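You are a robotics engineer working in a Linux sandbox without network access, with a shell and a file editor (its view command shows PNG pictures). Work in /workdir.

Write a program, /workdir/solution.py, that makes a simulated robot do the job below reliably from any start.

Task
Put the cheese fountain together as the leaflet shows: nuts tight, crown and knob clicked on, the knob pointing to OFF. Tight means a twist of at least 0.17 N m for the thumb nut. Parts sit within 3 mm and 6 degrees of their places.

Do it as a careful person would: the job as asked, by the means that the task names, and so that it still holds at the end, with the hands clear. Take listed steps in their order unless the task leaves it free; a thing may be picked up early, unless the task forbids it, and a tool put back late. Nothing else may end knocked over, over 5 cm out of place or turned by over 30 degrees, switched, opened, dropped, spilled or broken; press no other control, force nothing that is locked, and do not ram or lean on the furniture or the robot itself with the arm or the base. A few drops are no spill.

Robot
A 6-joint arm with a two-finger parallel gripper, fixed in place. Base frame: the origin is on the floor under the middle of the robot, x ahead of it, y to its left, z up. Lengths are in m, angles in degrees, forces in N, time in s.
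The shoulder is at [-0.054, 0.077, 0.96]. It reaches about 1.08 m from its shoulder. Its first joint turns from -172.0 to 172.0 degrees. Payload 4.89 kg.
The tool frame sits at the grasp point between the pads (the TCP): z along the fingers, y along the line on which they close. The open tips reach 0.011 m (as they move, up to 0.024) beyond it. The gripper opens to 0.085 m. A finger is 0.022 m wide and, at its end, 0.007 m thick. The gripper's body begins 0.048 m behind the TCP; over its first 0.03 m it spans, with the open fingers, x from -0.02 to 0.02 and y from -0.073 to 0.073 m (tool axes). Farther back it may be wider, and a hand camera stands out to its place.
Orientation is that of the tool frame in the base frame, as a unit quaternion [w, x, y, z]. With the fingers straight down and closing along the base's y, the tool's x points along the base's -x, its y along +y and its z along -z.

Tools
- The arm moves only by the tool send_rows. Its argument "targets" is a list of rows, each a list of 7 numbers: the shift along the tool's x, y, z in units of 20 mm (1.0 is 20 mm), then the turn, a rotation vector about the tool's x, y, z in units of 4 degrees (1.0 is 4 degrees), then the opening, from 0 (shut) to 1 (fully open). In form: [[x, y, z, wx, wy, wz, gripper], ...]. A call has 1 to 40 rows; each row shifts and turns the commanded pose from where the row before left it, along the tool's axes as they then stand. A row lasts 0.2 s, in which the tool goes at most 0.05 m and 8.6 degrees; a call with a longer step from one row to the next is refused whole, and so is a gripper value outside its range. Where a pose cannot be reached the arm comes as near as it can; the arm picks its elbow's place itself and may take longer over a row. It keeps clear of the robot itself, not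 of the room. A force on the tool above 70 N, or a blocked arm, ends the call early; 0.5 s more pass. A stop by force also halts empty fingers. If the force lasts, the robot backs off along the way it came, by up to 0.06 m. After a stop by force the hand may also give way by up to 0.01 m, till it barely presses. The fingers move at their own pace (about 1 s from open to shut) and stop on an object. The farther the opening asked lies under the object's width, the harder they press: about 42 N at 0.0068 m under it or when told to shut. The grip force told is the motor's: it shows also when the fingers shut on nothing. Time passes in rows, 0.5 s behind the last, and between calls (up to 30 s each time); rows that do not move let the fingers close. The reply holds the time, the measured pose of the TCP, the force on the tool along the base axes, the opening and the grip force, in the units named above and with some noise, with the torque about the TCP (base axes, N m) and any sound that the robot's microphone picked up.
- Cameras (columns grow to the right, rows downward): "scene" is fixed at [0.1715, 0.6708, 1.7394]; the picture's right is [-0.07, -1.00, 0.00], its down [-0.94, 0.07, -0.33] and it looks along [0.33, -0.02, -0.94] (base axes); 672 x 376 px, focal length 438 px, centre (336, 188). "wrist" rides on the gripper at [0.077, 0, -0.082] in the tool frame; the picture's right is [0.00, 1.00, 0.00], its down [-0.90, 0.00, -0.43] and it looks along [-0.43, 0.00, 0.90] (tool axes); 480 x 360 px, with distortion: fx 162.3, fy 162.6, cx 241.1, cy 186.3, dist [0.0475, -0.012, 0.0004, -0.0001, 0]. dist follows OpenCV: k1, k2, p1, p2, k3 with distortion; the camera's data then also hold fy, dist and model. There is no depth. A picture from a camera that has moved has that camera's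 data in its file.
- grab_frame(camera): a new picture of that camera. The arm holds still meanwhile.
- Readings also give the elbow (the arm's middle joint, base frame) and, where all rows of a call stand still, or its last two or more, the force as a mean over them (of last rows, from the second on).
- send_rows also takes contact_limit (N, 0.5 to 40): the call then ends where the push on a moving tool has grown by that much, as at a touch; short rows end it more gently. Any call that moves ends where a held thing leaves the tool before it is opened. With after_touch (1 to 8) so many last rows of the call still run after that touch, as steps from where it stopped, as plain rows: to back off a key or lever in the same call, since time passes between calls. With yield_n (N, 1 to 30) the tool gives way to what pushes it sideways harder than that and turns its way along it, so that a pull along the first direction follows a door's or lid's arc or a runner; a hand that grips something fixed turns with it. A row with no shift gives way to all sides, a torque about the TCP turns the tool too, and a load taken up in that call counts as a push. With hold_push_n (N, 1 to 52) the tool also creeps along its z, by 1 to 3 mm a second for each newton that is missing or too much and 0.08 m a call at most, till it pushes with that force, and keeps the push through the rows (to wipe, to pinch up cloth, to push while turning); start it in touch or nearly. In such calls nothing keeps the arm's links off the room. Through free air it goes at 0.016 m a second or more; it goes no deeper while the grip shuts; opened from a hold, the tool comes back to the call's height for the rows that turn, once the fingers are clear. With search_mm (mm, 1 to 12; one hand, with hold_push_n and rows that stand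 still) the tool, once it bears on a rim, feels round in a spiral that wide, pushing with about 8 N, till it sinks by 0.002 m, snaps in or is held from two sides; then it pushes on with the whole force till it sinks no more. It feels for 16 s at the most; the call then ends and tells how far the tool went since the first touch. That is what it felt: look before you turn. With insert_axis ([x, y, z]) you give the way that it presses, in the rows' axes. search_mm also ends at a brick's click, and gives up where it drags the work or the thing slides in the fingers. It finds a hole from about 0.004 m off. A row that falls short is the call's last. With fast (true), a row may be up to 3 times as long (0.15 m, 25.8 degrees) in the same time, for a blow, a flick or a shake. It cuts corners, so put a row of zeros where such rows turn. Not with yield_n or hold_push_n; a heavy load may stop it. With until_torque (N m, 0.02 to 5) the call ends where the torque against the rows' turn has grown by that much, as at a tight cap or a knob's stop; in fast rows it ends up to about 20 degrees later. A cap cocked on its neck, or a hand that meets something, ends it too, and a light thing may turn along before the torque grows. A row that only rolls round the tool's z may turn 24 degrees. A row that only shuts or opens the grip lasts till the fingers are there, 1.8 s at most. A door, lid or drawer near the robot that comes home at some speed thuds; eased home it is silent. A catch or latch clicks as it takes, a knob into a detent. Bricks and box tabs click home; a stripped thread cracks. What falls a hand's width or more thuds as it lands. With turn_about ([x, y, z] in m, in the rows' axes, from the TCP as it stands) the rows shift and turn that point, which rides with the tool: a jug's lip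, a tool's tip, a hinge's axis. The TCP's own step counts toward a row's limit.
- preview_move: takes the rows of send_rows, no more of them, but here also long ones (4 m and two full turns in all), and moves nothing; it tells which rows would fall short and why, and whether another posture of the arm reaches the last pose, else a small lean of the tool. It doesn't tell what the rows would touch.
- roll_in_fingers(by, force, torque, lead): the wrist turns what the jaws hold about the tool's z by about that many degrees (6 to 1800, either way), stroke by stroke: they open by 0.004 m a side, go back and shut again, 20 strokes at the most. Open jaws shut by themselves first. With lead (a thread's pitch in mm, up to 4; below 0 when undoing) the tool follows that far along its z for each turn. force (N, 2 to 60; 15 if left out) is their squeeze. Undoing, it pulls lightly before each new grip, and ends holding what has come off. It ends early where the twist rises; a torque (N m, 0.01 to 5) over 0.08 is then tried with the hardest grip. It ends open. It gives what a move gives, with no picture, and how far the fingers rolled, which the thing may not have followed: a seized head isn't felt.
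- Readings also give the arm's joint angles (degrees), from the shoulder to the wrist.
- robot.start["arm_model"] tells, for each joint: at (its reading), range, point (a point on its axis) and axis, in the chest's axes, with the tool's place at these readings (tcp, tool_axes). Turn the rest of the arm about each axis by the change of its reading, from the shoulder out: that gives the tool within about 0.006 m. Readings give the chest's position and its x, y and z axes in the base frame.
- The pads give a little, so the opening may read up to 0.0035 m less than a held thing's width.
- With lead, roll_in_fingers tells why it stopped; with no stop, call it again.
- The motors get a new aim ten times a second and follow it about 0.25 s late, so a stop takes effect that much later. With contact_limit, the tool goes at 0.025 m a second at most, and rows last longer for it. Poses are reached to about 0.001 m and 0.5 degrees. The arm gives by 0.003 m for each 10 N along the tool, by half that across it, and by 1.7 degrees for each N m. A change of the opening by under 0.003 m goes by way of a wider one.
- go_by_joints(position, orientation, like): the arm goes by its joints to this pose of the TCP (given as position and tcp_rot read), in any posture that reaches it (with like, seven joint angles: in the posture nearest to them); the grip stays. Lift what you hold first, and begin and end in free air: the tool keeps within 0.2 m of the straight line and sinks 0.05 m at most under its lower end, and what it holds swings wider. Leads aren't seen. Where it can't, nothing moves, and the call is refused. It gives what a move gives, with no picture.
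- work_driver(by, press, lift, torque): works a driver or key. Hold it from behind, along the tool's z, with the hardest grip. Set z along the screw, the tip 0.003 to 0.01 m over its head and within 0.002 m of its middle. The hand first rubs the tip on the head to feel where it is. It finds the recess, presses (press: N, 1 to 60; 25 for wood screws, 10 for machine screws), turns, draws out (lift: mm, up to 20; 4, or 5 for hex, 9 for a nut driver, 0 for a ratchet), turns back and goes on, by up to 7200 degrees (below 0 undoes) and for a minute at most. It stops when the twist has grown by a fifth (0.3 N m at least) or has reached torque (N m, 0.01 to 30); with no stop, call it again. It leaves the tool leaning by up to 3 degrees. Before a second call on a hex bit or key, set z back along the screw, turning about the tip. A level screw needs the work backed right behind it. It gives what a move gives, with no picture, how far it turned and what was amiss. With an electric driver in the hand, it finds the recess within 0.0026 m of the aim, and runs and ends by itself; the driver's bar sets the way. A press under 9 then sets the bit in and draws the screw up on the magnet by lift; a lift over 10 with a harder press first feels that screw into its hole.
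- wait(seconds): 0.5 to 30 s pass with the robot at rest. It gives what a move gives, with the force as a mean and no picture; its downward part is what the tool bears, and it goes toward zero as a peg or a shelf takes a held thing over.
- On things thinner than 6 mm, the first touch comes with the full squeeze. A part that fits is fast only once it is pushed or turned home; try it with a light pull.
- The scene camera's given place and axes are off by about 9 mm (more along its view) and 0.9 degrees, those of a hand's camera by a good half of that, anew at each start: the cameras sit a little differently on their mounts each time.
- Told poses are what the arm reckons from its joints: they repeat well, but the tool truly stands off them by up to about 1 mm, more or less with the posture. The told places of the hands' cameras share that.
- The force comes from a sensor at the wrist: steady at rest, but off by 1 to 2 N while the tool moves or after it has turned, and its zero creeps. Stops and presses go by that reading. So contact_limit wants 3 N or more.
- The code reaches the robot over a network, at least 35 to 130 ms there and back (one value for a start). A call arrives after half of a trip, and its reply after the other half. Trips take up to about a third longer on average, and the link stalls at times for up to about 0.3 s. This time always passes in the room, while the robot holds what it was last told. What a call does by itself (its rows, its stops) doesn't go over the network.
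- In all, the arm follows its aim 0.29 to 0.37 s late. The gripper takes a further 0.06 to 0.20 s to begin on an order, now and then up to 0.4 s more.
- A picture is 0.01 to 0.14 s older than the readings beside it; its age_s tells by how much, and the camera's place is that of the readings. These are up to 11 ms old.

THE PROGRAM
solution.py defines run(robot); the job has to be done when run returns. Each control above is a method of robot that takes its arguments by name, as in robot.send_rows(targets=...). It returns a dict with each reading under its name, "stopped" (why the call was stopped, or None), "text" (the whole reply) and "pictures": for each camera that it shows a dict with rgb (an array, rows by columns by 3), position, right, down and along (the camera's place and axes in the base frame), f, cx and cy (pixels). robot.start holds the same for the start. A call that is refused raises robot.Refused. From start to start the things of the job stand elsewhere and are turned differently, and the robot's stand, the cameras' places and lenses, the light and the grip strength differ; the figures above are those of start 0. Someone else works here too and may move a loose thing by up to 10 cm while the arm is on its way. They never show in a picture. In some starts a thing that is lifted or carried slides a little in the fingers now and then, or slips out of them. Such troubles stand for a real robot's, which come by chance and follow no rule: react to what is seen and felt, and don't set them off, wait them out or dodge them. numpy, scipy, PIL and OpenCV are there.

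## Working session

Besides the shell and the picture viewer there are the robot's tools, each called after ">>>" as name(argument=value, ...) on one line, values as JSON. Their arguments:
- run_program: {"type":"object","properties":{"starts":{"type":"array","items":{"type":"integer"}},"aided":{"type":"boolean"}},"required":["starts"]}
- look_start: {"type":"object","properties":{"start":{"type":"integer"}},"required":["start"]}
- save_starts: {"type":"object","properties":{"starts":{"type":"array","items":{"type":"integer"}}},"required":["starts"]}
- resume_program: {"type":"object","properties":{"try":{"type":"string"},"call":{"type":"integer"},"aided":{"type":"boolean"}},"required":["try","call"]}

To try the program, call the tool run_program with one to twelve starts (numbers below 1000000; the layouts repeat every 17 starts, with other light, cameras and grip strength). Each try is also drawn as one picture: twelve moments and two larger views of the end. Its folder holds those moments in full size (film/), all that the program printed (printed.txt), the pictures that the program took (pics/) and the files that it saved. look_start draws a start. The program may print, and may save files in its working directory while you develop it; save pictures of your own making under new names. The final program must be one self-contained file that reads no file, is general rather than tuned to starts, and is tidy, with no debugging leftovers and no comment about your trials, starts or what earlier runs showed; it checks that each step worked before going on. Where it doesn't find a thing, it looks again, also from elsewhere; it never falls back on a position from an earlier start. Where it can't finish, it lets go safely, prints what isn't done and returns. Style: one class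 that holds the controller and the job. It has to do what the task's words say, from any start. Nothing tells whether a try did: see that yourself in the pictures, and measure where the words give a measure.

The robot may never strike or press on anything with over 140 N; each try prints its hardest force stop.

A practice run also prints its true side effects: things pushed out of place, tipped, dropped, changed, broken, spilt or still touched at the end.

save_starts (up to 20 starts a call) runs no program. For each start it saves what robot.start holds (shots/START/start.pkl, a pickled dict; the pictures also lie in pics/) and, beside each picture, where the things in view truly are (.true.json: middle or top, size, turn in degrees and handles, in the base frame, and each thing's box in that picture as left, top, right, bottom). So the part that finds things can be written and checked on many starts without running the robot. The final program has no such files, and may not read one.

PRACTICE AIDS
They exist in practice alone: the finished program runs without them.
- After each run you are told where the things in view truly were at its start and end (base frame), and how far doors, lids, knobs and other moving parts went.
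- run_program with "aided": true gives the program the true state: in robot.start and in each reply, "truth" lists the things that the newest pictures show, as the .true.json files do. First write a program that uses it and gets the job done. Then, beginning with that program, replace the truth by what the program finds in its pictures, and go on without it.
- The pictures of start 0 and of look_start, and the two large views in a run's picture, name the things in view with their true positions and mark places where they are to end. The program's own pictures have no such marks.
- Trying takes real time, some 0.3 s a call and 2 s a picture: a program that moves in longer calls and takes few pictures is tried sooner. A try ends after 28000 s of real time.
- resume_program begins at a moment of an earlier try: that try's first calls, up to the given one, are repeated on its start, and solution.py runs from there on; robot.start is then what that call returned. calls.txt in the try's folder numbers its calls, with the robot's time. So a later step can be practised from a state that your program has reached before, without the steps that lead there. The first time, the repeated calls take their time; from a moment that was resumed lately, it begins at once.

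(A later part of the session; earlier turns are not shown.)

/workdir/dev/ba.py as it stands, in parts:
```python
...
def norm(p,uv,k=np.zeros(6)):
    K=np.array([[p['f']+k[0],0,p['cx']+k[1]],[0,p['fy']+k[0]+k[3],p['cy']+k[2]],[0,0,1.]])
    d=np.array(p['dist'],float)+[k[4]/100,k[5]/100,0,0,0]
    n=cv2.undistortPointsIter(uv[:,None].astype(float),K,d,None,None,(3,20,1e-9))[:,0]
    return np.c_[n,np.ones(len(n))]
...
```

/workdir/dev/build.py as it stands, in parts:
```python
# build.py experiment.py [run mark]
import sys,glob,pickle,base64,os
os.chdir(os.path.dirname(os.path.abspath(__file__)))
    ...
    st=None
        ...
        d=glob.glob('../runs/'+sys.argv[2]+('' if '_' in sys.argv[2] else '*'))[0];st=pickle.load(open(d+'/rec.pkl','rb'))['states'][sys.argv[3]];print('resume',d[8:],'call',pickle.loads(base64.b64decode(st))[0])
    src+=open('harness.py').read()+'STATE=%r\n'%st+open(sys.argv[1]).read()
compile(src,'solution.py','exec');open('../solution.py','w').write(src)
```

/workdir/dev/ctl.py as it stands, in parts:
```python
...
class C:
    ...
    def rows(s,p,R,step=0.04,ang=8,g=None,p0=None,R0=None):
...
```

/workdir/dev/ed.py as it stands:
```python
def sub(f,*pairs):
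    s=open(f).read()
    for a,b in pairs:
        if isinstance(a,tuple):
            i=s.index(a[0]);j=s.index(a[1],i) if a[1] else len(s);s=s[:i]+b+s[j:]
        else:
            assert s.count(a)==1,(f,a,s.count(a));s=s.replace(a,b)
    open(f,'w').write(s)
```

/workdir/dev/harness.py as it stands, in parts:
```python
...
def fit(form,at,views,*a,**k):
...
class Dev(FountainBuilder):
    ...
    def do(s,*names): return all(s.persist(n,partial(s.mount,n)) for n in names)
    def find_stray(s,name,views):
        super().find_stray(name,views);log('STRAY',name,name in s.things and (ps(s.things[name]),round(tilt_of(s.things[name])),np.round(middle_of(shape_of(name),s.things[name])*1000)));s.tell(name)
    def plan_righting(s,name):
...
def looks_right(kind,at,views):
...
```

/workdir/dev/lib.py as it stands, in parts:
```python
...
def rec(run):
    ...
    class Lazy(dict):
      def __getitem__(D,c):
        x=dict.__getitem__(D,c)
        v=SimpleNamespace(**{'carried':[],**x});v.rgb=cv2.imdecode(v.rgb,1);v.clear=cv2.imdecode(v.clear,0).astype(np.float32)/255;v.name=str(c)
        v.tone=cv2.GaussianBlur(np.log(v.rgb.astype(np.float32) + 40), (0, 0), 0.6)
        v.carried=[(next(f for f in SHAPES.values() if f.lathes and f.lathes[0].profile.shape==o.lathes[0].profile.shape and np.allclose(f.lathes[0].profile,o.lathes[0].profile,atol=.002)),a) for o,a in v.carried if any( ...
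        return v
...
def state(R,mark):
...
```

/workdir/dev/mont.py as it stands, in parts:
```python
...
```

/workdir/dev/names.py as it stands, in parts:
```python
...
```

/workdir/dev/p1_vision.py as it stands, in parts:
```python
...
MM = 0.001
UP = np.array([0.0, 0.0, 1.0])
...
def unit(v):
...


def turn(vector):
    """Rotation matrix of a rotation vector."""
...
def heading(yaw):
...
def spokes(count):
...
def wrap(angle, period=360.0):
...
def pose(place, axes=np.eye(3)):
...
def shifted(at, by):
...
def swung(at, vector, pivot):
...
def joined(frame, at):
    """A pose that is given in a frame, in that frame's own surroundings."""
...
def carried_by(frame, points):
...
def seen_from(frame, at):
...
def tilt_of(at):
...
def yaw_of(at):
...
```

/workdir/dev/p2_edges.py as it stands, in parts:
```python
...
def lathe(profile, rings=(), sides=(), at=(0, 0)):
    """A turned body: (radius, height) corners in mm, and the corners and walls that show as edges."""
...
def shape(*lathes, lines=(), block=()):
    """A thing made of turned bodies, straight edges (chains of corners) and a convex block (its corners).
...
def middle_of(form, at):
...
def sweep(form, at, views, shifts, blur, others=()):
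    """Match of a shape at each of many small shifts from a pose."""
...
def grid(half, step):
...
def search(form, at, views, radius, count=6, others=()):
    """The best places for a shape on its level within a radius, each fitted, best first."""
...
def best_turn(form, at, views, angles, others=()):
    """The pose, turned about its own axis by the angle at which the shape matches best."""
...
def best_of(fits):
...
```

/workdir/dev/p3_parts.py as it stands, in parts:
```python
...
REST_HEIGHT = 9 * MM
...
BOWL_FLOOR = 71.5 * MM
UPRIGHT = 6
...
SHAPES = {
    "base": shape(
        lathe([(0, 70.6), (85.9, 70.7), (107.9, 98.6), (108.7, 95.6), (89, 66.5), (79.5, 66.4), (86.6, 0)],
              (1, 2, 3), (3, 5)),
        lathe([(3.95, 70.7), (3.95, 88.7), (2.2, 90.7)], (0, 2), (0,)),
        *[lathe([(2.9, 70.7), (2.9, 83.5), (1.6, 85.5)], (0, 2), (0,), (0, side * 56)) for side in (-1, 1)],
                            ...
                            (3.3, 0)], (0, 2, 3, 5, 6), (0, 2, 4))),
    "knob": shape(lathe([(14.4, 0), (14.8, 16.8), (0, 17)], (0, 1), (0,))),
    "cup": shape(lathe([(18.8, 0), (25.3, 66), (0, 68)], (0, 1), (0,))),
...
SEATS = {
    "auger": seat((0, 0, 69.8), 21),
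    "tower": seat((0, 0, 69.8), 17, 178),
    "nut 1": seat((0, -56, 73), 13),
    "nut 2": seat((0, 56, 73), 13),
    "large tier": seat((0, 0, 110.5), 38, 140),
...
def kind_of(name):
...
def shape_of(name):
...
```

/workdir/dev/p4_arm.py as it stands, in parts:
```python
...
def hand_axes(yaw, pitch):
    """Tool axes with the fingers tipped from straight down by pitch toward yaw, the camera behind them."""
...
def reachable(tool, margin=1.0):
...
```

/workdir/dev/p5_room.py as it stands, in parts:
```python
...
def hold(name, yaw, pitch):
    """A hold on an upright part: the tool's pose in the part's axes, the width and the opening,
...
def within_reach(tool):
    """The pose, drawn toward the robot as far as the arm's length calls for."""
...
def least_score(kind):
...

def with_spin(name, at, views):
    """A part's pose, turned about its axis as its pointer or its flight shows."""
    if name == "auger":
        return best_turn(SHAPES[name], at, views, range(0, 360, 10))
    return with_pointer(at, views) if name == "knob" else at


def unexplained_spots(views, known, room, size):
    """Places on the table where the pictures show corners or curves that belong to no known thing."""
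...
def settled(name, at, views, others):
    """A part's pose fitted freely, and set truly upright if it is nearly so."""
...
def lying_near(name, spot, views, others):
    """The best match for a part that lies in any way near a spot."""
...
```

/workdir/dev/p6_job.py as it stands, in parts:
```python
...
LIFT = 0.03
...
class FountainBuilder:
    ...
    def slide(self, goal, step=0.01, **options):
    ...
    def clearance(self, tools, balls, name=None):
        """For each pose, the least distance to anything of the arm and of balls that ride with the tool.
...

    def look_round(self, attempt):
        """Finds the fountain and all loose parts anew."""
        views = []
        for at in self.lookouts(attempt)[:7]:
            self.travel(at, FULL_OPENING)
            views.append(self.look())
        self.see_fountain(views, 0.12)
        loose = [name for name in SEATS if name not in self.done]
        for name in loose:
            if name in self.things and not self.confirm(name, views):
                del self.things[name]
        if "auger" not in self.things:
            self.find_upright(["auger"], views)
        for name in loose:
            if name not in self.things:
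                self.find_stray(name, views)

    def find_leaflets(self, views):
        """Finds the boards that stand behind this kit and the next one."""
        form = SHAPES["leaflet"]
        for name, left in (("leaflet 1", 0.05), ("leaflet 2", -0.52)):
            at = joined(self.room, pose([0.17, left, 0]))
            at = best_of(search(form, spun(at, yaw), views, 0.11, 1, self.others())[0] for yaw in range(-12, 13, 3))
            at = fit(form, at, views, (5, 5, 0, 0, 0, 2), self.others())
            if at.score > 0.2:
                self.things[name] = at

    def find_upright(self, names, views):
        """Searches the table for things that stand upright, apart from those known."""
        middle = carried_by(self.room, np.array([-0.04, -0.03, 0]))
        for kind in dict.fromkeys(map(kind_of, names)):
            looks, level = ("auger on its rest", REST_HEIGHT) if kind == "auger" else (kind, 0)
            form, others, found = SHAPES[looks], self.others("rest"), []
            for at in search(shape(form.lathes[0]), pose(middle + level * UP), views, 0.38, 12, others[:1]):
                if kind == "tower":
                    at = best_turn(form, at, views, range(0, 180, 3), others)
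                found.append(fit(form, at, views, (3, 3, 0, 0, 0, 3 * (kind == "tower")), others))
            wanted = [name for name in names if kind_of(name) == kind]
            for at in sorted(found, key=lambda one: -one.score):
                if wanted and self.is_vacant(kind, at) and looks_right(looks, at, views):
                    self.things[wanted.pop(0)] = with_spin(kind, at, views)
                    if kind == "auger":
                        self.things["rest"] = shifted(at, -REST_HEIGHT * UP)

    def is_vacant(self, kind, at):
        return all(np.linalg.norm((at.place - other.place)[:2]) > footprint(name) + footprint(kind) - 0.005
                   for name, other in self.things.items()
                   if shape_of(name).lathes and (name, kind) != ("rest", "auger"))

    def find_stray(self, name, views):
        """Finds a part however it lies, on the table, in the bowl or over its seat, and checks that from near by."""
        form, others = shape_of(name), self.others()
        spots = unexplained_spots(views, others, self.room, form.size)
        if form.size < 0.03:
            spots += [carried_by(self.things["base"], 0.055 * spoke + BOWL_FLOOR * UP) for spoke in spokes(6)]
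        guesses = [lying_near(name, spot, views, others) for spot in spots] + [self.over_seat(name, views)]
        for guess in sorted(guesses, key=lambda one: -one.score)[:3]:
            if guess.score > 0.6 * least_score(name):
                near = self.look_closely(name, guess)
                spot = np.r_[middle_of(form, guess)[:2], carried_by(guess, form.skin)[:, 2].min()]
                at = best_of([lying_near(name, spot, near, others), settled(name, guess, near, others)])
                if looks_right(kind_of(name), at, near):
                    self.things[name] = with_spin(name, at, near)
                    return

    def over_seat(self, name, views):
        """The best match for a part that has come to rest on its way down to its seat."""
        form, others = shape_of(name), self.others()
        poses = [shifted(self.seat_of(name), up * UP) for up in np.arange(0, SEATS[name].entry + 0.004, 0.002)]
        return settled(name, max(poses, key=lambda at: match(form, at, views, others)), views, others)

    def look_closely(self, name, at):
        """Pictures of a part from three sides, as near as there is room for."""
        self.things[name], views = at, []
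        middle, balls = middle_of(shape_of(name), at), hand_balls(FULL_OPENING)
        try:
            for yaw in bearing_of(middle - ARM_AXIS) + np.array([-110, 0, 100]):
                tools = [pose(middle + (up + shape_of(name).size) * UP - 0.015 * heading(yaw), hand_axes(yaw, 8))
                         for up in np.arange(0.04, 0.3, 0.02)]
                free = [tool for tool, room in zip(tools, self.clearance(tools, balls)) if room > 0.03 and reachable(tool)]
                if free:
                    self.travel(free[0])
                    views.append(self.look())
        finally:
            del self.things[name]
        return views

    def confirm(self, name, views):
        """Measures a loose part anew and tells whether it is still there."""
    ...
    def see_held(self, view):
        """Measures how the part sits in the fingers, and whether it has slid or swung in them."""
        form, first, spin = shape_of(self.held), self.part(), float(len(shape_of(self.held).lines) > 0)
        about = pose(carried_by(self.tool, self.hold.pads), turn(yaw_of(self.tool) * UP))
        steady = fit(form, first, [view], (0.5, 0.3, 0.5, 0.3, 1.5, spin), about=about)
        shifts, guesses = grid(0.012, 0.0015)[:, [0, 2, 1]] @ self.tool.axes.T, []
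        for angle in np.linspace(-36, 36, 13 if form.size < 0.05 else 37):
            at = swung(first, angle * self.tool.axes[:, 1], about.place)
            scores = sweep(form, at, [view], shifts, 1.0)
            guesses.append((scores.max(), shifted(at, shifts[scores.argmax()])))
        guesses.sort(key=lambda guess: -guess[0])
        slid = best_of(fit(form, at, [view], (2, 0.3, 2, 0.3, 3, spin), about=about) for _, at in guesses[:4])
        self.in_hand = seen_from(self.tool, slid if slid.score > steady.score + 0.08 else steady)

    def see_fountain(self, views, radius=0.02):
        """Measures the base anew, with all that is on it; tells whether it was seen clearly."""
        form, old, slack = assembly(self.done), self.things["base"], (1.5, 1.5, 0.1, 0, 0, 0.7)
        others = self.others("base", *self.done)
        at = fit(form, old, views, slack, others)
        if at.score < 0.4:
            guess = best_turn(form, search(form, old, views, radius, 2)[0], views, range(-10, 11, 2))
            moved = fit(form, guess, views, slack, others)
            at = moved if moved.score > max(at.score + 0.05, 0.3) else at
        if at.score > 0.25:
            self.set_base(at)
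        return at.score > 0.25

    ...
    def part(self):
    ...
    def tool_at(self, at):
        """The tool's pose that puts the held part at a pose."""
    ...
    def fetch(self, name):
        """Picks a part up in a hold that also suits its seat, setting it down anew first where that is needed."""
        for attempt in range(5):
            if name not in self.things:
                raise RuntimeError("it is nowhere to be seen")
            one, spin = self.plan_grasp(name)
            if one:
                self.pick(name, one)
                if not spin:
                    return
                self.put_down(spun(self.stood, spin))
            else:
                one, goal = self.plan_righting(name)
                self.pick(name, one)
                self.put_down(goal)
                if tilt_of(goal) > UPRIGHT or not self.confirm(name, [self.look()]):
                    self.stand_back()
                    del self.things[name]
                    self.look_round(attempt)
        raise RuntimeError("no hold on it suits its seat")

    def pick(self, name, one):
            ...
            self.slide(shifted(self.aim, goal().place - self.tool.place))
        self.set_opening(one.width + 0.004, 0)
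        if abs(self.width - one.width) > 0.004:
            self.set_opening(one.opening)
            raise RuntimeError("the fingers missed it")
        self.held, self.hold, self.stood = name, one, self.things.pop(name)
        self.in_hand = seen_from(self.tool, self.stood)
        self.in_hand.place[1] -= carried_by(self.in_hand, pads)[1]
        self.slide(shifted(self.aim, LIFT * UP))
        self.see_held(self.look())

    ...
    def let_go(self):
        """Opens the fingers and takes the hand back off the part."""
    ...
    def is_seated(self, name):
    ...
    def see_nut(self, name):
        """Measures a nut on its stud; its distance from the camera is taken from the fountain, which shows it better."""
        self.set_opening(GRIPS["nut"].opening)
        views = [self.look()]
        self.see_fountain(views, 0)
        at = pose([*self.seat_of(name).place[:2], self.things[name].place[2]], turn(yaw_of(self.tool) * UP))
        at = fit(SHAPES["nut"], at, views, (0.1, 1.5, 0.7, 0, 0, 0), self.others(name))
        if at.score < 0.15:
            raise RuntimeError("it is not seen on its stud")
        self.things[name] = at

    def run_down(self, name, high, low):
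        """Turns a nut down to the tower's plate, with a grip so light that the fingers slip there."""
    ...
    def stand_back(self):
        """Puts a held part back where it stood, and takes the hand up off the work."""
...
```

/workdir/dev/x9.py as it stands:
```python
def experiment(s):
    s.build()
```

View /workdir/v/a.png

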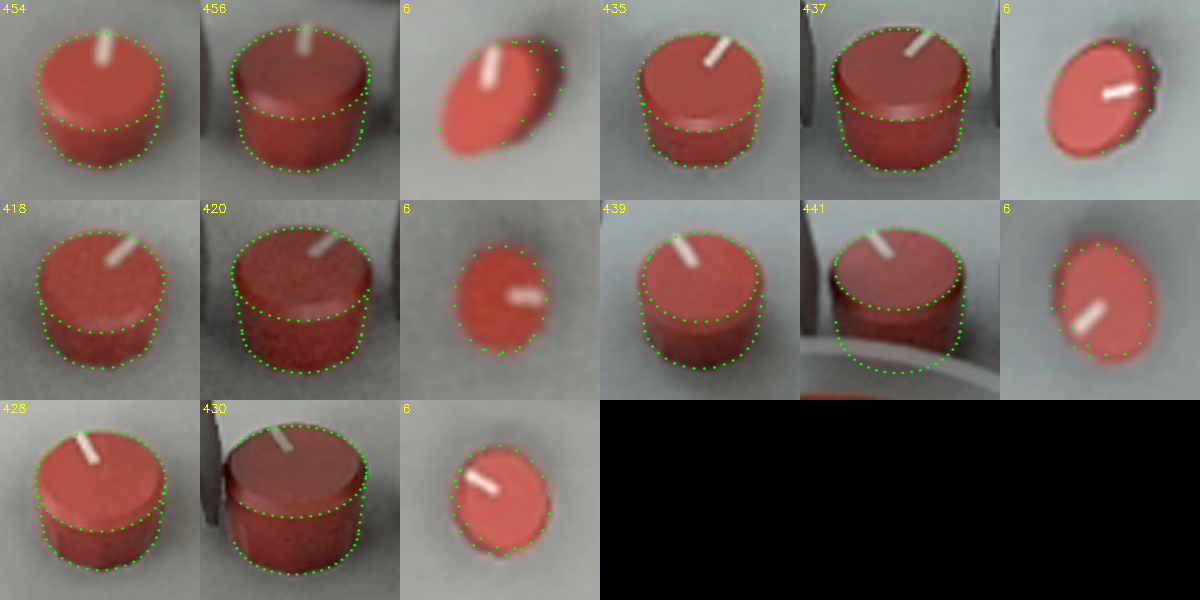

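```bash
cd /workdir/dev && export OMP_NUM_THREADS=1; python3 - <<'EOF'
from ed import sub
sub('p3_parts.py',('lathe([(14.4, 0), (14.8, 16.8), (0, 17)], (0, 1), (0,))','lathe([(14.4, 0), (14.8, 16.2), (13.2, 17.9), (0, 17.9)], (0, 1, 2), (0,))'))
sub('p6_job.py',(('''        shifts, guesses = grid(0.012''','''    def see_fountain'''),'''        shifts, guesses = grid(0.015, 0.0015)[:, [0, 2, 1]] @ about.axes.T, []
        for angle in np.linspace(-36, 36, 13 if form.size < 0.05 else 37):
            at = swung(first, angle * self.tool.axes[:, 1], about.place)
            scores = sweep(form, at, [view], shifts, 1.0) - oddness(shifts, angle) / 2
            guesses.append((scores.max(), shifted(at, shifts[scores.argmax()])))
        steady.score += 0.05
        fits = [steady]
        for _, at in sorted(guesses, key=lambda guess: -guess[0])[:4]:
            at = fit(form, at, [view], (1, 0.3, 2, 0.3, 2, spin), about=about)
            shift = joined(at, seen_from(first, about)).place - about.place
            at.score -= oddness(shift, tilt_of(seen_from(first, at)))
            fits.append(at)
        self.in_hand = seen_from(self.tool, best_of(fits))

'''))
sub('p5_room.py',('''def with_spin(''','''def oddness(shift, angle):
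    """How much better a held part has to match for such a move in the fingers to be believed; it mostly sinks."""
    rise = shift[..., 2]
    return 12 * np.linalg.norm(shift[..., :2], axis=-1) + np.maximum(15 * rise, -3 * rise) + 0.005 * abs(angle)


def with_spin('''))
EOF
cat > m22.py <<'EOF'
from lib import *
import collections
rng=np.random.default_rng(0);E=collections.defaultdict(list)
for run in sys.argv[1:]:
    R=rec(run);s=state(R,'before auger');seen=collections.Counter()
    for f in R['fits']:
        if f[5]!='see_held': continue
        v=R['views'][f[3][0]];k=f[0];seen[k]+=1
        if tilt_of(v.carried[0][1])>5 or (k=='knob' and seen[k]>1 and '20' not in run) or seen[k]>3: continue
        true=v.carried[0][1];v.carried=[(SHAPES[k],true)];s.held=k;s.hold=hold(k,0,180-tilt_of(v.tool));s.tool=v.tool;e=[]
        for up in (0,3,8):
            s.in_hand=seen_from(s.tool,shifted(true,up*MM*UP));s.see_held(v);d=(s.part().place-true.place)@turn(yaw_of(s.tool)*UP)*1000
            e+=[d[0],d[2]]
        E[k].append(e)
        if np.abs(e[:2]).max()>2: print(run,k,f[3],np.round(e,1))
for k,e in E.items(): print(k,len(e),'med',np.round(np.median(np.abs(e),0),1),'max',np.round(np.abs(e).max(0),1))
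EOF
sed -i 's/np.allclose(f.lathes\[0\].profile,o.lathes\[0\].profile,atol=.002)/np.allclose(f.lathes[0].profile[:2],o.lathes[0].profile[:2],atol=.002)/g; s/f.lathes\[0\].profile.shape==o.lathes\[0\].profile.shape and //g' lib.py
python3 m22.py 019_start4 019_start5 019_start7 > /tmp/a.txt 2>&1 & python3 m22.py 019_start10 019_start20 019_start25; wait; cat /tmp/a.txt
```

```text
auger 9 med [0.5 0.2 0.4 0.5 0.6 0.2] max [0.9 0.4 0.5 0.7 0.9 0.9]
tower 9 med [0.2 0.2 0.1 0.4 0.2 0.3] max [0.9 0.4 0.7 0.6 1.  0.4]
nut 9 med [0.1 0.1 0.5 0.8 0.3 0.2] max [0.2 0.3 0.7 1.1 1.  0.5]
large tier 9 med [0.2 0.2 0.2 0.2 0.3 0.2] max [0.4 0.4 0.5 0.5 0.4 0.4]
medium tier 9 med [0.3 0.1 0.3 0.3 0.3 0.1] max [0.5 0.4 0.6 0.6 0.6 0.6]
small tier 9 med [0.2 0.1 0.2 0.3 0.2 0.1] max [0.6 0.3 0.5 0.7 1.2 0.4]
crown 9 med [0.3 0.2 0.9 0.5 0.6 0.2] max [0.4 0.2 1.2 0.9 1.2 0.8]
bearing 9 med [0.2 0.1 0.9 1.4 0.2 0.2] max [0.5 0.2 1.4 1.9 1.3 0.7]
knob 5 med [0.2 0.2 0.9 1.7 0.2 0.7] max [0.3 0.4 1.3 1.9 0.8 0.9]
019_start4 large tier [325] [-2.  -5.  -1.9 -5.  -1.9 -5. ]
019_start5 auger [28] [  1.2 -10.6   1.2 -10.7   1.1 -10.7]
auger 9 med [0.6 0.3 0.3 0.3 0.7 0.3] max [ 1.2 10.6  1.2 10.7  1.2 10.7]
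tower 7 med [0.2 0.2 0.4 0.4 0.2 0.2] max [0.7 0.4 0.8 0.7 0.6 0.5]
nut 6 med [0.1 0.2 0.5 0.5 0.4 0.2] max [0.3 0.2 1.9 1.  1.3 0.5]
large tier 5 med [0.4 0.3 0.3 0.3 0.4 0.4] max [2.  5.  1.9 5.  1.9 5. ]
medium tier 6 med [0.4 0.1 0.6 0.3 0.5 0.1] max [0.9 0.3 1.1 0.8 0.7 0.5]
small tier 6 med [0.1 0.1 0.4 0.6 0.2 0.1] max [0.2 0.3 0.6 0.9 0.4 0.4]
crown 6 med [0.1 0.1 0.9 0.6 0.4 0.2] max [0.2 0.2 1.2 0.8 1.2 0.7]
bearing 6 med [0.1 0.1 0.9 1.5 0.3 0.3] max [0.3 0.3 1.1 1.9 0.4 0.6]
knob 2 med [0.2 0.3 0.8 2.  0.1 0.4] max [0.4 0.4 1.  2.2 0.2 0.6]
```

```bash
cd /workdir/dev && cat ../runs/019*/log.txt | grep 'set_opening<pick' | sed 's/.* F \[[^,]*, [^,]*, \([^]]*\)\].* w\([0-9]*\).*/\2 \1/' | sort -n | awk '{a[$1]=a[$1]" "$2} END{for(k in a)print k,a[k]}' | cut -c1-100; W=150 ./L 019_start20 'MARK before nut 1' 'MARK before large' | grep -E 'fit see_fountain|TWIST|MARK' | cut -c1-110
```

```text
0  2.43 4.69 5.01 5.47 5.86
14  -0.01 -0.07
15  0.35
16  0.12 0.53
23  -0.21 -0.26 -0.85 0.03 0.37
24  -0.04 0.04 0.19 0.34 0.38
26  -0.19 0.01 0.36 0.44 0.48 1.78
29  -0.01 -0.05 -0.59 -0.69 0.88
30  0.14
35  -0.66 0.43
36  -0.41 0.25 0.3 0.61
40  0.02 0.09 0.21 0.28 0.28
44  -0.02 -0.04 -0.05 -0.07 -0.43 0.33
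49  -0.62 0.06 0.44 1.08
50  -0.72
54  -0.16 -0.41 0.33 0.39 0.75
56  -0.01 -0.24 0.22 0.24 0.39
== MARK before nut 1 54
 fit see_fountain base [65] [482.7 757.9 741.2] t[-0. 0.] y44.9 s0.49 d [0.6 -0.2 0.1]
 fit see_fountain base [65,67] [482.8 758. 741.2] t[0. 0.] y44.8 s0.50 d [0.1 0. 0.]
 fit see_fountain base [75] [482.9 758.2 741.3] t[0. 0.] y44.7 s0.57 d [0. 0.2 0.1]
 fit see_fountain base [82] [482.9 758.1 741.2] t[0. 0.] y44.7 s0.49 d [-0. -0.1 -0.1]
 fit see_fountain base [90] [482.8 758.3 741.1] t[0. 0.] y44.9 s0.50 d [-0. 0.1 -0.]
 fit see_fountain base [98] [483.1 758.1 741.] t[0. 0.] y44.9 s0.49 d [0.3 -0.2 -0.1]
 fit see_fountain base [106] [483.2 758.3 741.1] t[0. 0.] y44.6 s0.50 d [0.2 0.2 0.]
 fit see_fountain base [114] [482.9 758.6 741.3] t[0. 0.] y44.6 s0.49 d [-0.3 0.3 0.2]
 fit see_fountain base [122] [482.7 758.2 741.2] t[0. 0.] y44.6 s0.51 d [-0.2 -0.4 -0.1]
 fit see_fountain base [130] [482.7 758.2 741.1] t[0. 0.] y44.6 s0.48 d [0. 0. -0.1]
 fit see_fountain base [138] [482.7 758.2 741.1] t[0. 0.] y44.6 s0.48 d [0. 0.1 0.1]
TWIST 0.3 firm turned 54 free g37 Tz -0.13 [-56.0]
 fit see_fountain base [142] [482.9 758.2 741.2] t[0. 0.] y44.5 s0.49 d [0.1 -0. 0.1]
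TWIST 0.3 firm turned 54 free g36 Tz 0.05 [-96.0]
 fit see_fountain base [146] [482.9 758.5 741.3] t[0. 0.] y44.5 s0.49 d [0. 0.3 0.1]
TWIST 0.3 firm turned 18 STOP g37 Tz -0.22 [-105.0]
 fit see_fountain base [150] [482.7 758.4 741.4] t[0. 0.] y44.6 s0.48 d [-0.2 -0.1 0.1]
TWIST 0.3 firm turned 26 STOP g37 Tz -0.35 [-112.0]
 fit see_fountain base [154] [483. 758.3 741.5] t[0. 0.] y44.6 s0.50 d [0.3 -0.1 0.]
 fit see_fountain base [158] [482.9 757.9 741.3] t[0. 0.] y44.8 s0.57 d [-0.1 -0.4 -0.2]
== MARK before nut 2 158
 fit see_fountain base [169] [482.5 758.4 741.3] t[0. 0.] y44.9 s0.46 d [-0.4 0.5 0.]
 fit see_fountain base [169,171] [482.5 758.3 741.3] t[0. 0.] y44.9 s0.45 d [0. -0.1 -0.]
 fit see_fountain base [180] [482.2 758.1 741.2] t[0. 0.] y44.9 s0.50 d [-0.3 -0.2 -0.1]
 fit see_fountain base [189] [481.9 758.1 741.3] t[0. 0.] y45.4 s0.45 d [-0.2 0. 0.1]
 fit see_fountain base [197] [481.2 758.1 741.4] t[0. 0.] y46.0 s0.44 d [-0.7 -0. 0.1]
 fit see_fountain base [205] [480.7 758.4 741.4] t[0. 0.] y46.7 s0.44 d [-0.5 0.3 -0.]
 fit see_fountain base [213] [479.9 758. 741.3] t[0. 0.] y47.3 s0.43 d [-0.8 -0.4 -0.1]
 fit see_fountain base [221] [479.2 757.9 741.5] t[0. 0.] y47.8 s0.43 d [-0.7 -0.2 0.2]
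 fit see_fountain base [229] [478.9 757.6 741.5] t[0. 0.] y48.2 s0.41 d [-0.3 -0.3 0.]
 fit see_fountain base [237] [478.1 757.6 741.4] t[0. 0.] y48.8 s0.41 d [-0.7 0. -0.1]
 fit see_fountain base [245] [477.6 757.4 741.3] t[0. 0.] y49.5 s0.41 d [-0.6 -0.2 -0.1]
 fit see_fountain base [253] [476.8 757.4 741.4] t[0. 0.] y50.0 s0.40 d [-0.7 -0. 0.]
 fit see_fountain base [253] [476.8 757.4 741.4] t[0. 0.] y50.0 s0.40 d [-0.2 0.1 0.]
 fit see_fountain base [261] [476.1 757. 741.4] t[0. 0.] y50.6 s0.40 d [-0.7 -0.4 0.]
 fit see_fountain base [269] [475.4 756.8 741.4] t[0. 0.] y51.4 s0.41 d [-0.7 -0.1 0.1]
 fit see_fountain base [277] [475. 756.5 741.4] t[0. 0.] y52.0 s0.42 d [-0.4 -0.4 -0.]
TWIST 0.3 firm turned 53 free g37 Tz -0.13 [146.0]
 fit see_fountain base [281] [474.8 756.4 741.4] t[0. 0.] y52.3 s0.43 d [-0.2 -0.1 0.]
TWIST 0.3 firm turned 53 free g36 Tz -0.19 [91.0]
 fit see_fountain base [285] [474.3 756.5 741.4] t[0. 0.] y52.5 s0.43 d [-0.5 0.1 -0.1]
TWIST 0.3 firm turned 53 free g37 Tz -0.15 [44.0]
 fit see_fountain base [289] [474.2 756.3 741.3] t[0. 0.] y52.7 s0.42 d [-0.1 -0.1 -0.1]
TWIST 0.3 firm turned 50 STOP g37 Tz -0.51 [5.0]
 fit see_fountain base [293] [474.3 756.2 741.2] t[0. 0.] y52.7 s0.46 d [0.1 -0.2 -0.1]
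TWIST 0.3 firm turned 5 STOP g37 Tz -0.48 [4.0]
 fit see_fountain base [297] [474.6 756.1 741.2] t[0. 0.] y52.3 s0.47 d [0.3 -0.1 -0.]
 fit see_fountain base [301] [474. 755.8 741.3] t[0. 0.] y52.6 s0.49 d [-0.6 -0.2 0.1]
== MARK before large tier 301
```

```bash
cd /workdir/dev && export OMP_NUM_THREADS=1; cat > m23.py <<'EOF'
from lib import *
for run in sys.argv[1:]:
    R=rec(run);print(run)
    B={f[3][0]:pose(f[1],f[2]) for f in R['fits'] if f[5]=='see_fountain'};rows={1:[],-1:[]}
    for f in R['fits']:
        if f[5]!='see_nut': continue
        c=f[3][0];v=dict.__getitem__(R['views'],c);b=B[c];n=seen_from(b,pose(f[1])).place*1000
        rows[np.sign(n[1])].append(np.r_[wrap(yaw_of(seen_from(b,v['tool']))),n[:2],v['drift'][:3]@b.axes,f[1]*1000])
    for k,r in rows.items():
        r=np.array(r);print(k,'yaw,nut,tool-aim',np.round(np.median(r[:,:6],0),1),'first',np.round(r[0,:3],1),'step',np.round(np.median(np.diff(r[:,6:],axis=0),0)@b.axes,2))
EOF
python3 m23.py 019_start20 019_start4 019_start7 019_start10 019_start25;  W=150 ./L 019_start20 '^#198 ' '^#213' | head -16
```

```text
019_start20
1 yaw,nut,tool-aim [-74.6  -0.5  55.9  -1.4   1.1   0.1] first [-44.1  -0.2  55.9] step [-0.91  0.47 -0.33]
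-1 yaw,nut,tool-aim [ 18.2   0.1 -56.2  -0.5  -0.1  -0.4] first [ 48.2   0.2 -56.2] step [ 0.02 -0.05 -0.65]
019_start4
1 yaw,nut,tool-aim [-74.9  -0.7  55.8  -0.8   0.7   0.3] first [-44.3  -0.2  55.7] step [-0.88  0.31 -0.36]
-1 yaw,nut,tool-aim [ 22.3   0.1 -56.1   0.    0.    0.1] first [ 47.9  -0.1 -55.9] step [ 0.07  0.02 -0.37]
019_start7
1 yaw,nut,tool-aim [-74.8  -0.5  55.9  -0.8   0.9   0.2] first [-44.3   0.   56. ] step [-0.85  0.4  -0.41]
-1 yaw,nut,tool-aim [ 18.2   0.1 -56.2   0.1   0.2   0.1] first [ 47.9   0.3 -56.3] step [ 0.05  0.02 -0.46]
019_start10
1 yaw,nut,tool-aim [-66.1  -0.2  55.9  -0.7   0.9  -0. ] first [-48.   -0.3  55.7] step [-0.5   0.22 -0.28]
-1 yaw,nut,tool-aim [ 18.1   0.  -56.   -0.    0.2   0. ] first [ 48.   -0.1 -55.9] step [-0.13  0.02 -0.41]
019_start25
1 yaw,nut,tool-aim [-75.3  -0.5  55.9  -0.1   0.9   0.1] first [-44.6  -0.2  55.8] step [-0.61  0.19 -0.4 ]
-1 yaw,nut,tool-aim [ 18.1  -0.  -55.9  -0.    0.1  -0.1] first [ 48.1  -0.2 -55.8] step [-0.15 -0.04 -0.44]
#198 512s regrip<run_down 12 [429.8 790.4 849.3] F [-0.61,0.81,0.14] T [0.0,-0.05,0.0] w24.7 g18 
#199 514s run_down<screw_down 9 {'until_torque': 0.3} [429.1 801.9 849.1] F [-0.2,9.6,0.1] T [-0.29,-0.16,-0.17] w24.7 g18 
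#200 519s regrip<run_down 12 [429.1 790.2 849.] F [-0.46,1.79,0.32] T [0.0,0.06,0.03] w24.7 g14 
#201 522s run_down<screw_down 9 {'until_torque': 0.3} [428.9 801.8 848.9] F [-2.3,7.3,-1.2] T [-0.37,-0.2,-0.18] w24.7 g15 
#202 527s regrip<run_down 12 [429.6 790.5 848.5] F [0.0,1.0,-0.2] T [-0.03,0.0,0.04] w23.3 g10 
#203 529s run_down<screw_down 9 {'until_torque': 0.3} [429.3 801.2 848.4] F [-0.8,6.3,-2.0] T [-0.32,-0.21,-0.19] w23.3 g10 
#204 530s set_opening<see_nut 1 [430.1 800.4 848.5] F [-1.13,3.7,-1.99] T [-0.41,-0.33,-0.26] w37.7 g0 
 fit see_fountain base [205] [480.7 758.4 741.4] t[0. 0.] y46.7 s0.44 d [-0.5 0.3 -0.]
 fit see_nut nut [205] [439.6 796.2 818.7] t[-0. 0.] y-28.4 s0.40 d [-0.3 -0.6 -0.1]
#206 535s regrip<run_down 12 [428.3 789.4 848.2] F [-0.9,0.6,0.0] T [-0.02,-0.08,-0.07] w24.5 g14 
#207 537s run_down<screw_down 9 {'until_torque': 0.3} [427.2 801.7 848.] F [-1.9,9.8,-1.4] T [-0.23,-0.08,-0.16] w24.5 g13 
#208 542s regrip<run_down 12 [428.7 789.7 848.3] F [-0.22,0.23,-0.16] T [-0.04,-0.05,-0.02] w24.7 g17 
#209 545s run_down<screw_down 9 {'until_torque': 0.3} [427.9 801.1 848.2] F [-1.3,8.4,-1.3] T [-0.28,-0.16,-0.17] w24.7 g17 
#210 549s regrip<run_down 12 [428.4 789.7 848.2] F [-0.14,0.08,0.28] T [0.0,0.03,0.02] w24.5 g13 
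#211 552s run_down<screw_down 9 {'until_torque': 0.3} [427.8 800.7 848.2] F [-1.6,8.1,-1.2] T [-0.31,-0.11,-0.16] w24.5 g14 
#212 554s set_opening<see_nut 1 [427.9 800.7 848.2] F [-0.64,3.2,-1.55] T [-0.35,-0.26,-0.25] w37.9 g0 
```

```bash
cd /workdir/dev && export OMP_NUM_THREADS=1; python3 - <<'EOF'
from ed import sub
sub('p6_job.py',
('''            raise RuntimeError("it is not seen on its stud")
        self.things[name] = at
''','''            raise RuntimeError("it is not seen on its stud")
        back = (self.things[name].place - at.place) * [1, 1, 0]
        self.things[name] = shifted(at, unit(back) * min(np.linalg.norm(back), MM))
'''),
('''        """Measures a nut on its stud; its distance from the camera is taken from the fountain, which shows it better."""
''','''        """Measures a nut on its stud; its distance from the camera is taken from the fountain, which shows it better.

        The first millimetre of a sideways change is not followed, or the strokes would walk the base over the table.
        """
'''),
('''    def look_round(self, attempt):
        """Finds the fountain and all loose parts anew."""
''','''    def look_round(self, attempt, doubtful=None):
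        """Measures the fountain and all loose parts anew, and searches for those that are gone or in doubt."""
'''),
(('        loose = [name for name in SEATS if name not in self.done]','    def find_leaflets'),'''        lost = [name for name in SEATS if name not in self.done
                and (name == doubtful or name not in self.things or not self.confirm(name, views))]
        last_seen = {name: self.things.pop(name, None) for name in lost}
        if "auger" in lost:
            self.find_upright(["auger"], views)
        for name in lost:
            if name not in self.things:
                self.find_stray(name, views, last_seen[name])

'''),
(('    def find_upright(self','    def is_vacant'),'''    def standing(self, kind, views, level=0.0):
        """The best matches on the whole table for a thing that stands upright, best first."""
        form, others, found = SHAPES[kind], self.others("rest"), []
        middle = pose(carried_by(self.room, np.array([-0.04, -0.03, level])))
        for at in search(shape(form.lathes[0]), middle, views, 0.42, 12, others[:1]):
            if kind == "tower":
                at = best_turn(form, at, views, range(0, 180, 3), others)
            found.append(fit(form, at, views, (3, 3, 0, 0, 0, 3 * (kind == "tower")), others))
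        return sorted(found, key=lambda one: -one.score)

    def find_upright(self, names, views):
        """Finds things that stand upright, apart from those known."""
        for kind in dict.fromkeys(map(kind_of, names)):
            looks, level = ("auger on its rest", REST_HEIGHT) if kind == "auger" else (kind, 0)
            wanted = [name for name in names if kind_of(name) == kind]
            for at in self.standing(looks, views, level):
                if wanted and self.is_vacant(kind, at) and looks_right(looks, at, views):
                    self.things[wanted.pop(0)] = with_spin(kind, at, views)
                    if kind == "auger":
                        self.things["rest"] = shifted(at, -REST_HEIGHT * UP)

'''),
(('    def find_stray(self','    def over_seat'),'''    def find_stray(self, name, views, last_seen):
        """Finds a part however it lies, on the table, in the bowl or over its seat, and checks that from near by."""
        form, others = shape_of(name), self.others()
        spots = unexplained_spots(views, others, self.room, form.size)
        spots += [at.place for at in self.standing(kind_of(name), views)[:3]]
        if last_seen:
            spots.append(np.r_[middle_of(form, last_seen)[:2], self.room.place[2]])
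        if form.size < 0.04:
            spots += [carried_by(self.things["base"], 0.055 * spoke + BOWL_FLOOR * UP) for spoke in spokes(6)]
        guesses = [lying_near(name, spot, views, others) for spot in spots] + [self.over_seat(name, views)]
        taken = [middle_of(form, at) for other, at in self.things.items() if shape_of(other) is form]
        for guess in sorted(guesses, key=lambda one: -one.score)[:6]:
            middle = middle_of(form, guess)
            if guess.score > 0.6 * least_score(name) and all(np.linalg.norm(middle - one) > 0.015 for one in taken):
                taken.append(middle)
                near = self.look_closely(name, guess) or views
                spot = np.r_[middle[:2], carried_by(guess, form.skin)[:, 2].min()]
                at = best_of([lying_near(name, spot, near, others), settled(name, guess, near, others)])
                if looks_right(kind_of(name), at, near):
                    self.things[name] = with_spin(name, at, near)
                    return

'''),
(('''                tools = [pose(middle + (up''','''                if free:'''),'''                low = pose(middle + shape_of(name).size * UP - 0.015 * heading(yaw), hand_axes(yaw, 8))
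                tools = [within_reach(shifted(low, up * UP)) for up in np.arange(0.04, 0.3, 0.02)]
                free = [tool for tool in tools if reachable(tool) and self.clearance([tool], balls) > 0.03]
'''),
(('''                if tilt_of(goal) > UPRIGHT or not''','''        raise RuntimeError("no hold'''),'''                self.stand_back()
                self.look_round(attempt, name)
'''),
('''        self.slide(shifted(self.aim, LIFT * UP))
''','''        if not self.slide(shifted(self.aim, LIFT * UP), contact_limit=10):
            self.slide(self.tool_at(self.stood), contact_limit=15)
            self.let_go()
            raise RuntimeError("it is held fast")
'''),
('''            self.look_round(attempt)
        if not self.is_seated''','''            self.look_round(attempt, None if self.is_seated(name) else name)
        if not self.is_seated'''),
)
sub('harness.py',('def find_stray(s,name,views):','def find_stray(s,name,*a):'),('super().find_stray(name,views)','super().find_stray(name,*a)'))
EOF
python3 names.py; python3 build.py x9.py
```

```text
unused {'run'}
undefined attrs set() unused methods {'build', '__init__'}
```

>>> run_program(starts=[5,4,10,2,9,11], aided=true)

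```text
start 5: the program ran to its end; ended at 893 s after 370 calls; force stops 0; side effects: none; picture: runs/020_start5/film.png
truly, at the start (base frame, m): fountain base middle [0.43, 0.64, 0.789], turned -44.0 degrees; auger middle [0.641, 0.481, 0.839], turned -46.0 degrees; fountain tower middle [0.775, 0.631, 0.824], turned 70.0 degrees; large fountain tier middle [0.331, 0.835, 0.758], turned -45.0 degrees; medium fountain tier middle [0.135, 0.677, 0.756], turned 43.0 degrees; small fountain tier middle [0.245, 0.605, 0.755], turned -45.0 degrees; auger bearing middle [0.558, 0.411, 0.757], turned 126.0 degrees; thumb nut middle [0.364, 0.444, 0.751], turned -11.0 degrees; thumb nut middle [0.611, 0.578, 0.751], turned 146.0 degrees; fountain crown middle [0.522, 0.502, 0.753], turned -27.0 degrees; heat knob middle [0.472, 0.3, 0.749], turned -40.0 degrees; mini oven timer dial middle [-0.061, 0.899, 1.03], turned to 0.0 degrees (shut 0.0, open 270.0); mini oven temperature dial middle [-0.061, 0.899, 1.166], turned to 0.0 degrees (shut 0.0, open 270.0)
truly, at the end (base frame, m): fountain base middle [0.426, 0.637, 0.789], turned -40.0 degrees; fountain tower middle [0.442, 0.657, 0.894], turned 140.0 degrees; large fountain tier middle [0.442, 0.658, 0.869], turned -13.0 degrees; medium fountain tier middle [0.442, 0.658, 0.908], turned 22.0 degrees; small fountain tier middle [0.442, 0.657, 0.944], turned -49.0 degrees; auger bearing middle [0.442, 0.658, 0.99], turned 152.0 degrees; fountain crown middle [0.442, 0.657, 0.981], turned -12.0 degrees; heat knob middle [0.357, 0.555, 0.789], turned -39.0 degrees; fountain leaflet middle [0.557, 0.874, 0.873], turned -45.0 degrees; auger rest middle [0.641, 0.481, 0.754], turned -46.0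 degrees
truly, parts that move: mini oven timer dial turns from 0 (shut) to 270 (open) degrees: 0 at the start, 0 to 0 on the way, 0 at the end; mini oven temperature dial turns from 0 (shut) to 270 (open) degrees: 0 at the start, 0 to 0 on the way, 0 at the end
The fountain is together.

start 4: the program ran to its end; ended at 1077 s after 470 calls; force stops 0; side effects: none; picture: runs/020_start4/film.png
truly, at the start (base frame, m): fountain base middle [0.465, 0.741, 0.789], turned -45.0 degrees; auger middle [0.557, 0.481, 0.839], turned -84.0 degrees; fountain tower middle [0.731, 0.685, 0.824], turned -51.0 degrees; large fountain tier middle [0.384, 0.944, 0.758], turned -52.0 degrees; medium fountain tier middle [0.228, 0.828, 0.756], turned -36.0 degrees; small fountain tier middle [0.28, 0.711, 0.755], turned -45.0 degrees; auger bearing middle [0.385, 0.577, 0.757], turned -98.0 degrees; thumb nut middle [0.257, 0.632, 0.751], turned -136.0 degrees; thumb nut middle [0.415, 0.513, 0.751], turned -67.0 degrees; fountain crown middle [0.637, 0.632, 0.753], turned -99.0 degrees; heat knob middle [0.325, 0.608, 0.749], turned -28.0 degrees
truly, at the end (base frame, m): fountain base middle [0.461, 0.738, 0.789], turned -41.0 degrees; fountain tower middle [0.477, 0.758, 0.894], turned -41.0 degrees; large fountain tier middle [0.477, 0.757, 0.869], turned -15.0 degrees; medium fountain tier middle [0.477, 0.757, 0.909], turned -58.0 degrees; small fountain tier middle [0.477, 0.757, 0.944], turned -61.0 degrees; auger bearing middle [0.478, 0.757, 0.99], turned -84.0 degrees; fountain crown middle [0.477, 0.758, 0.981], turned -85.0 degrees; heat knob middle [0.392, 0.656, 0.789], turned -41.0 degrees; auger rest middle [0.557, 0.481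, 0.754], turned -84.0 degrees
truly, parts that move: mini oven timer dial turns from 0 (shut) to 270 (open) degrees: 0 at the start, 0 to 0 on the way, 0 at the end
knob the fountain is not where it was
The fountain is together.

start 10: the program ran to its end; ended at 1084 s after 481 calls; force stops 0; side effects: none; picture: runs/020_start10/film.png
truly, at the start (base frame, m): fountain base middle [0.488, 0.746, 0.789], turned -48.0 degrees; auger middle [0.671, 0.615, 0.839], turned -48.0 degrees; fountain tower middle [0.766, 0.714, 0.824], turned -148.0 degrees; large fountain tier middle [0.338, 0.903, 0.758], turned -44.0 degrees; medium fountain tier middle [0.185, 0.812, 0.756], turned -165.0 degrees; small fountain tier middle [0.26, 0.697, 0.755], turned -46.0 degrees; auger bearing middle [0.347, 0.601, 0.757], turned 82.0 degrees; thumb nut middle [0.619, 0.667, 0.751], turned -117.0 degrees; thumb nut middle [0.494, 0.495, 0.751], turned 140.0 degrees; fountain crown middle [0.562, 0.571, 0.753], turned 73.0 degrees; heat knob middle [0.533, 0.448, 0.749], turned 76.0 degrees
truly, at the end (base frame, m): fountain base middle [0.485, 0.744, 0.789], turned -45.0 degrees; fountain tower middle [0.501, 0.761, 0.894], turned 135.0 degrees; large fountain tier middle [0.501, 0.762, 0.869], turned -59.0 degrees; medium fountain tier middle [0.501, 0.762, 0.908], turned 168.0 degrees; small fountain tier middle [0.501, 0.761, 0.944], turned -61.0 degrees; auger bearing middle [0.502, 0.762, 0.99], turned 59.0 degrees; fountain crown middle [0.501, 0.761, 0.981], turned 82.0 degrees; heat knob middle [0.409, 0.667, 0.789], turned -45.0 degrees; auger rest middle [0.671, 0.615, 0.754], turned -48.0 degrees
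truly, parts that move: mini oven timer dial turns from 0 (shut) to 270 (open) degrees: 0 at the start, 0 to 0 on the way, 0 at the end; mini oven temperature dial turns from 0 (shut) to 270 (open) degrees: 0 at the start, 0 to 0 on the way, 0 at the end
The fountain is together.

start 2: the program ran to its end; ended at 1280 s after 562 calls; force stops 0; side effects: none; picture: runs/020_start2/film.png
truly, at the start (base frame, m): fountain base middle [0.471, 0.757, 0.789], turned -43.0 degrees; auger middle [0.636, 0.573, 0.839], turned -40.0 degrees; fountain tower middle [0.752, 0.69, 0.824], turned -145.0 degrees; large fountain tier middle [0.365, 0.956, 0.758], turned -39.0 degrees; medium fountain tier middle [0.212, 0.817, 0.756], turned -51.0 degrees; small fountain tier middle [0.28, 0.711, 0.755], turned -45.0 degrees; auger bearing middle [0.561, 0.538, 0.757], turned 129.0 degrees; thumb nut middle [0.613, 0.483, 0.751], turned 42.0 degrees; thumb nut middle [0.506, 0.505, 0.751], turned 162.0 degrees; fountain crown middle [0.589, 0.634, 0.753], turned 134.0 degrees; heat knob middle [0.443, 0.493, 0.749], turned -14.0 degrees
truly, at the end (base frame, m): fountain base middle [0.466, 0.752, 0.789], turned -36.0 degrees; fountain tower middle [0.48, 0.773, 0.894], turned -37.0 degrees; large fountain tier middle [0.48, 0.773, 0.869], turned -9.0 degrees; medium fountain tier middle [0.48, 0.773, 0.909], turned -65.0 degrees; small fountain tier middle [0.48, 0.773, 0.944], turned -58.0 degrees; auger bearing middle [0.481, 0.773, 0.99], turned 122.0 degrees; fountain crown middle [0.48, 0.773, 0.981], turned 134.0 degrees; heat knob middle [0.403, 0.666, 0.789], turned -35.0 degrees; auger rest middle [0.636, 0.573, 0.754], turned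 -40.0 degrees
tower it does not go onto its seat
The fountain is together.

start 9: the program ran to its end; ended at 938 s after 377 calls; force stops 0; side effects: none; picture: runs/020_start9/film.png
truly, at the start (base frame, m): fountain base middle [0.465, 0.67, 0.789], turned -45.0 degrees; auger middle [0.665, 0.483, 0.839], turned -48.0 degrees; fountain tower middle [0.694, 0.619, 0.824], turned -79.0 degrees; large fountain tier middle [0.378, 0.887, 0.758], turned -55.0 degrees; medium fountain tier middle [0.222, 0.759, 0.756], turned -52.0 degrees; small fountain tier middle [0.267, 0.631, 0.755], turned -44.0 degrees; auger bearing middle [0.539, 0.363, 0.757], turned 5.0 degrees; thumb nut middle [0.296, 0.549, 0.751], turned -93.0 degrees; thumb nut middle [0.395, 0.475, 0.751], turned 22.0 degrees; fountain crown middle [0.578, 0.559, 0.753], turned -43.0 degrees; heat knob middle [0.536, 0.488, 0.749], turned -100.0 degrees; hot dip cup middle [0.6, 0.31, 0.774], turned 5.0 degrees; mild dip cup middle [0.665, 0.367, 0.774], turned 105.0 degrees; tasting spoon middle [0.704, 0.237, 0.793], turned -45.0 degrees; tasting spoon middle [0.731, 0.21, 0.793], turned -45.0 degrees
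truly, at the end (base frame, m): fountain base middle [0.461, 0.668, 0.789], turned -41.0 degrees; fountain tower middle [0.476, 0.687, 0.894], turned -42.0 degrees; large fountain tier middle [0.476, 0.687, 0.869], turned -36.0 degrees; medium fountain tier middle [0.476, 0.687, 0.908], turned -69.0 degrees; small fountain tier middle [0.476, 0.687, 0.944], turned -55.0 degrees; auger bearing middle [0.477, 0.687, 0.99], turned 43.0 degrees; fountain crown middle [0.476, 0.687, 0.981], turned -53.0 degrees; heat knob middle [0.391, 0.587, 0.789], turned -40.0 degrees; auger rest middle [0.664, 0.483, 0.754], turned -48.0 degrees
The fountain is together.

start 11: the program ran to its end; ended at 1040 s after 455 calls; force stops 0; side effects: none; picture: runs/020_start11/film.png
truly, at the start (base frame, m): fountain base middle [0.535, 0.67, 0.789], turned -45.0 degrees; auger middle [0.65, 0.525, 0.839], turned -54.0 degrees; fountain tower middle [0.801, 0.622, 0.824], turned -169.0 degrees; large fountain tier middle [0.415, 0.869, 0.758], turned -150.0 degrees; medium fountain tier middle [0.238, 0.711, 0.756], turned -101.0 degrees; small fountain tier middle [0.35, 0.641, 0.755], turned -45.0 degrees; auger bearing middle [0.71, 0.482, 0.757], turned -30.0 degrees; thumb nut middle [0.408, 0.497, 0.751], turned 76.0 degrees; thumb nut middle [0.395, 0.563, 0.751], turned -155.0 degrees; fountain crown middle [0.586, 0.451, 0.753], turned -154.0 degrees; heat knob middle [0.54, 0.392, 0.749], turned 129.0 degrees; tasting spoon middle [0.774, 0.237, 0.793], turned -45.0 degrees; hot dip cup middle [0.67, 0.31, 0.774], turned 5.0 degrees; tasting spoon middle [0.801, 0.21, 0.793], turned -45.0 degrees; tasting spoon middle [0.828, 0.183, 0.793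], turned -45.0 degrees; tasting spoon middle [0.855, 0.157, 0.793], turned -45.0 degrees
truly, at the end (base frame, m): fountain base middle [0.53, 0.667, 0.789], turned -39.0 degrees; fountain tower middle [0.545, 0.687, 0.894], turned 141.0 degrees; large fountain tier middle [0.545, 0.687, 0.869], turned -164.0 degrees; medium fountain tier middle [0.545, 0.687, 0.909], turned -121.0 degrees; small fountain tier middle [0.545, 0.687, 0.944], turned -59.0 degrees; auger bearing middle [0.545, 0.687, 0.99], turned -49.0 degrees; fountain crown middle [0.545, 0.687, 0.981], turned -139.0 degrees; heat knob middle [0.463, 0.584, 0.789], turned -38.0 degrees; auger rest middle [0.65, 0.525, 0.754], turned -54.0 degrees; fountain leaflet middle [0.667, 0.922, 0.873], turned -45.0 degrees
truly, parts that move: mini oven timer dial turns from 0 (shut) to 270 (open) degrees: 0 at the start, 0 to 0 on the way, 0 at the end
The fountain is together.
```

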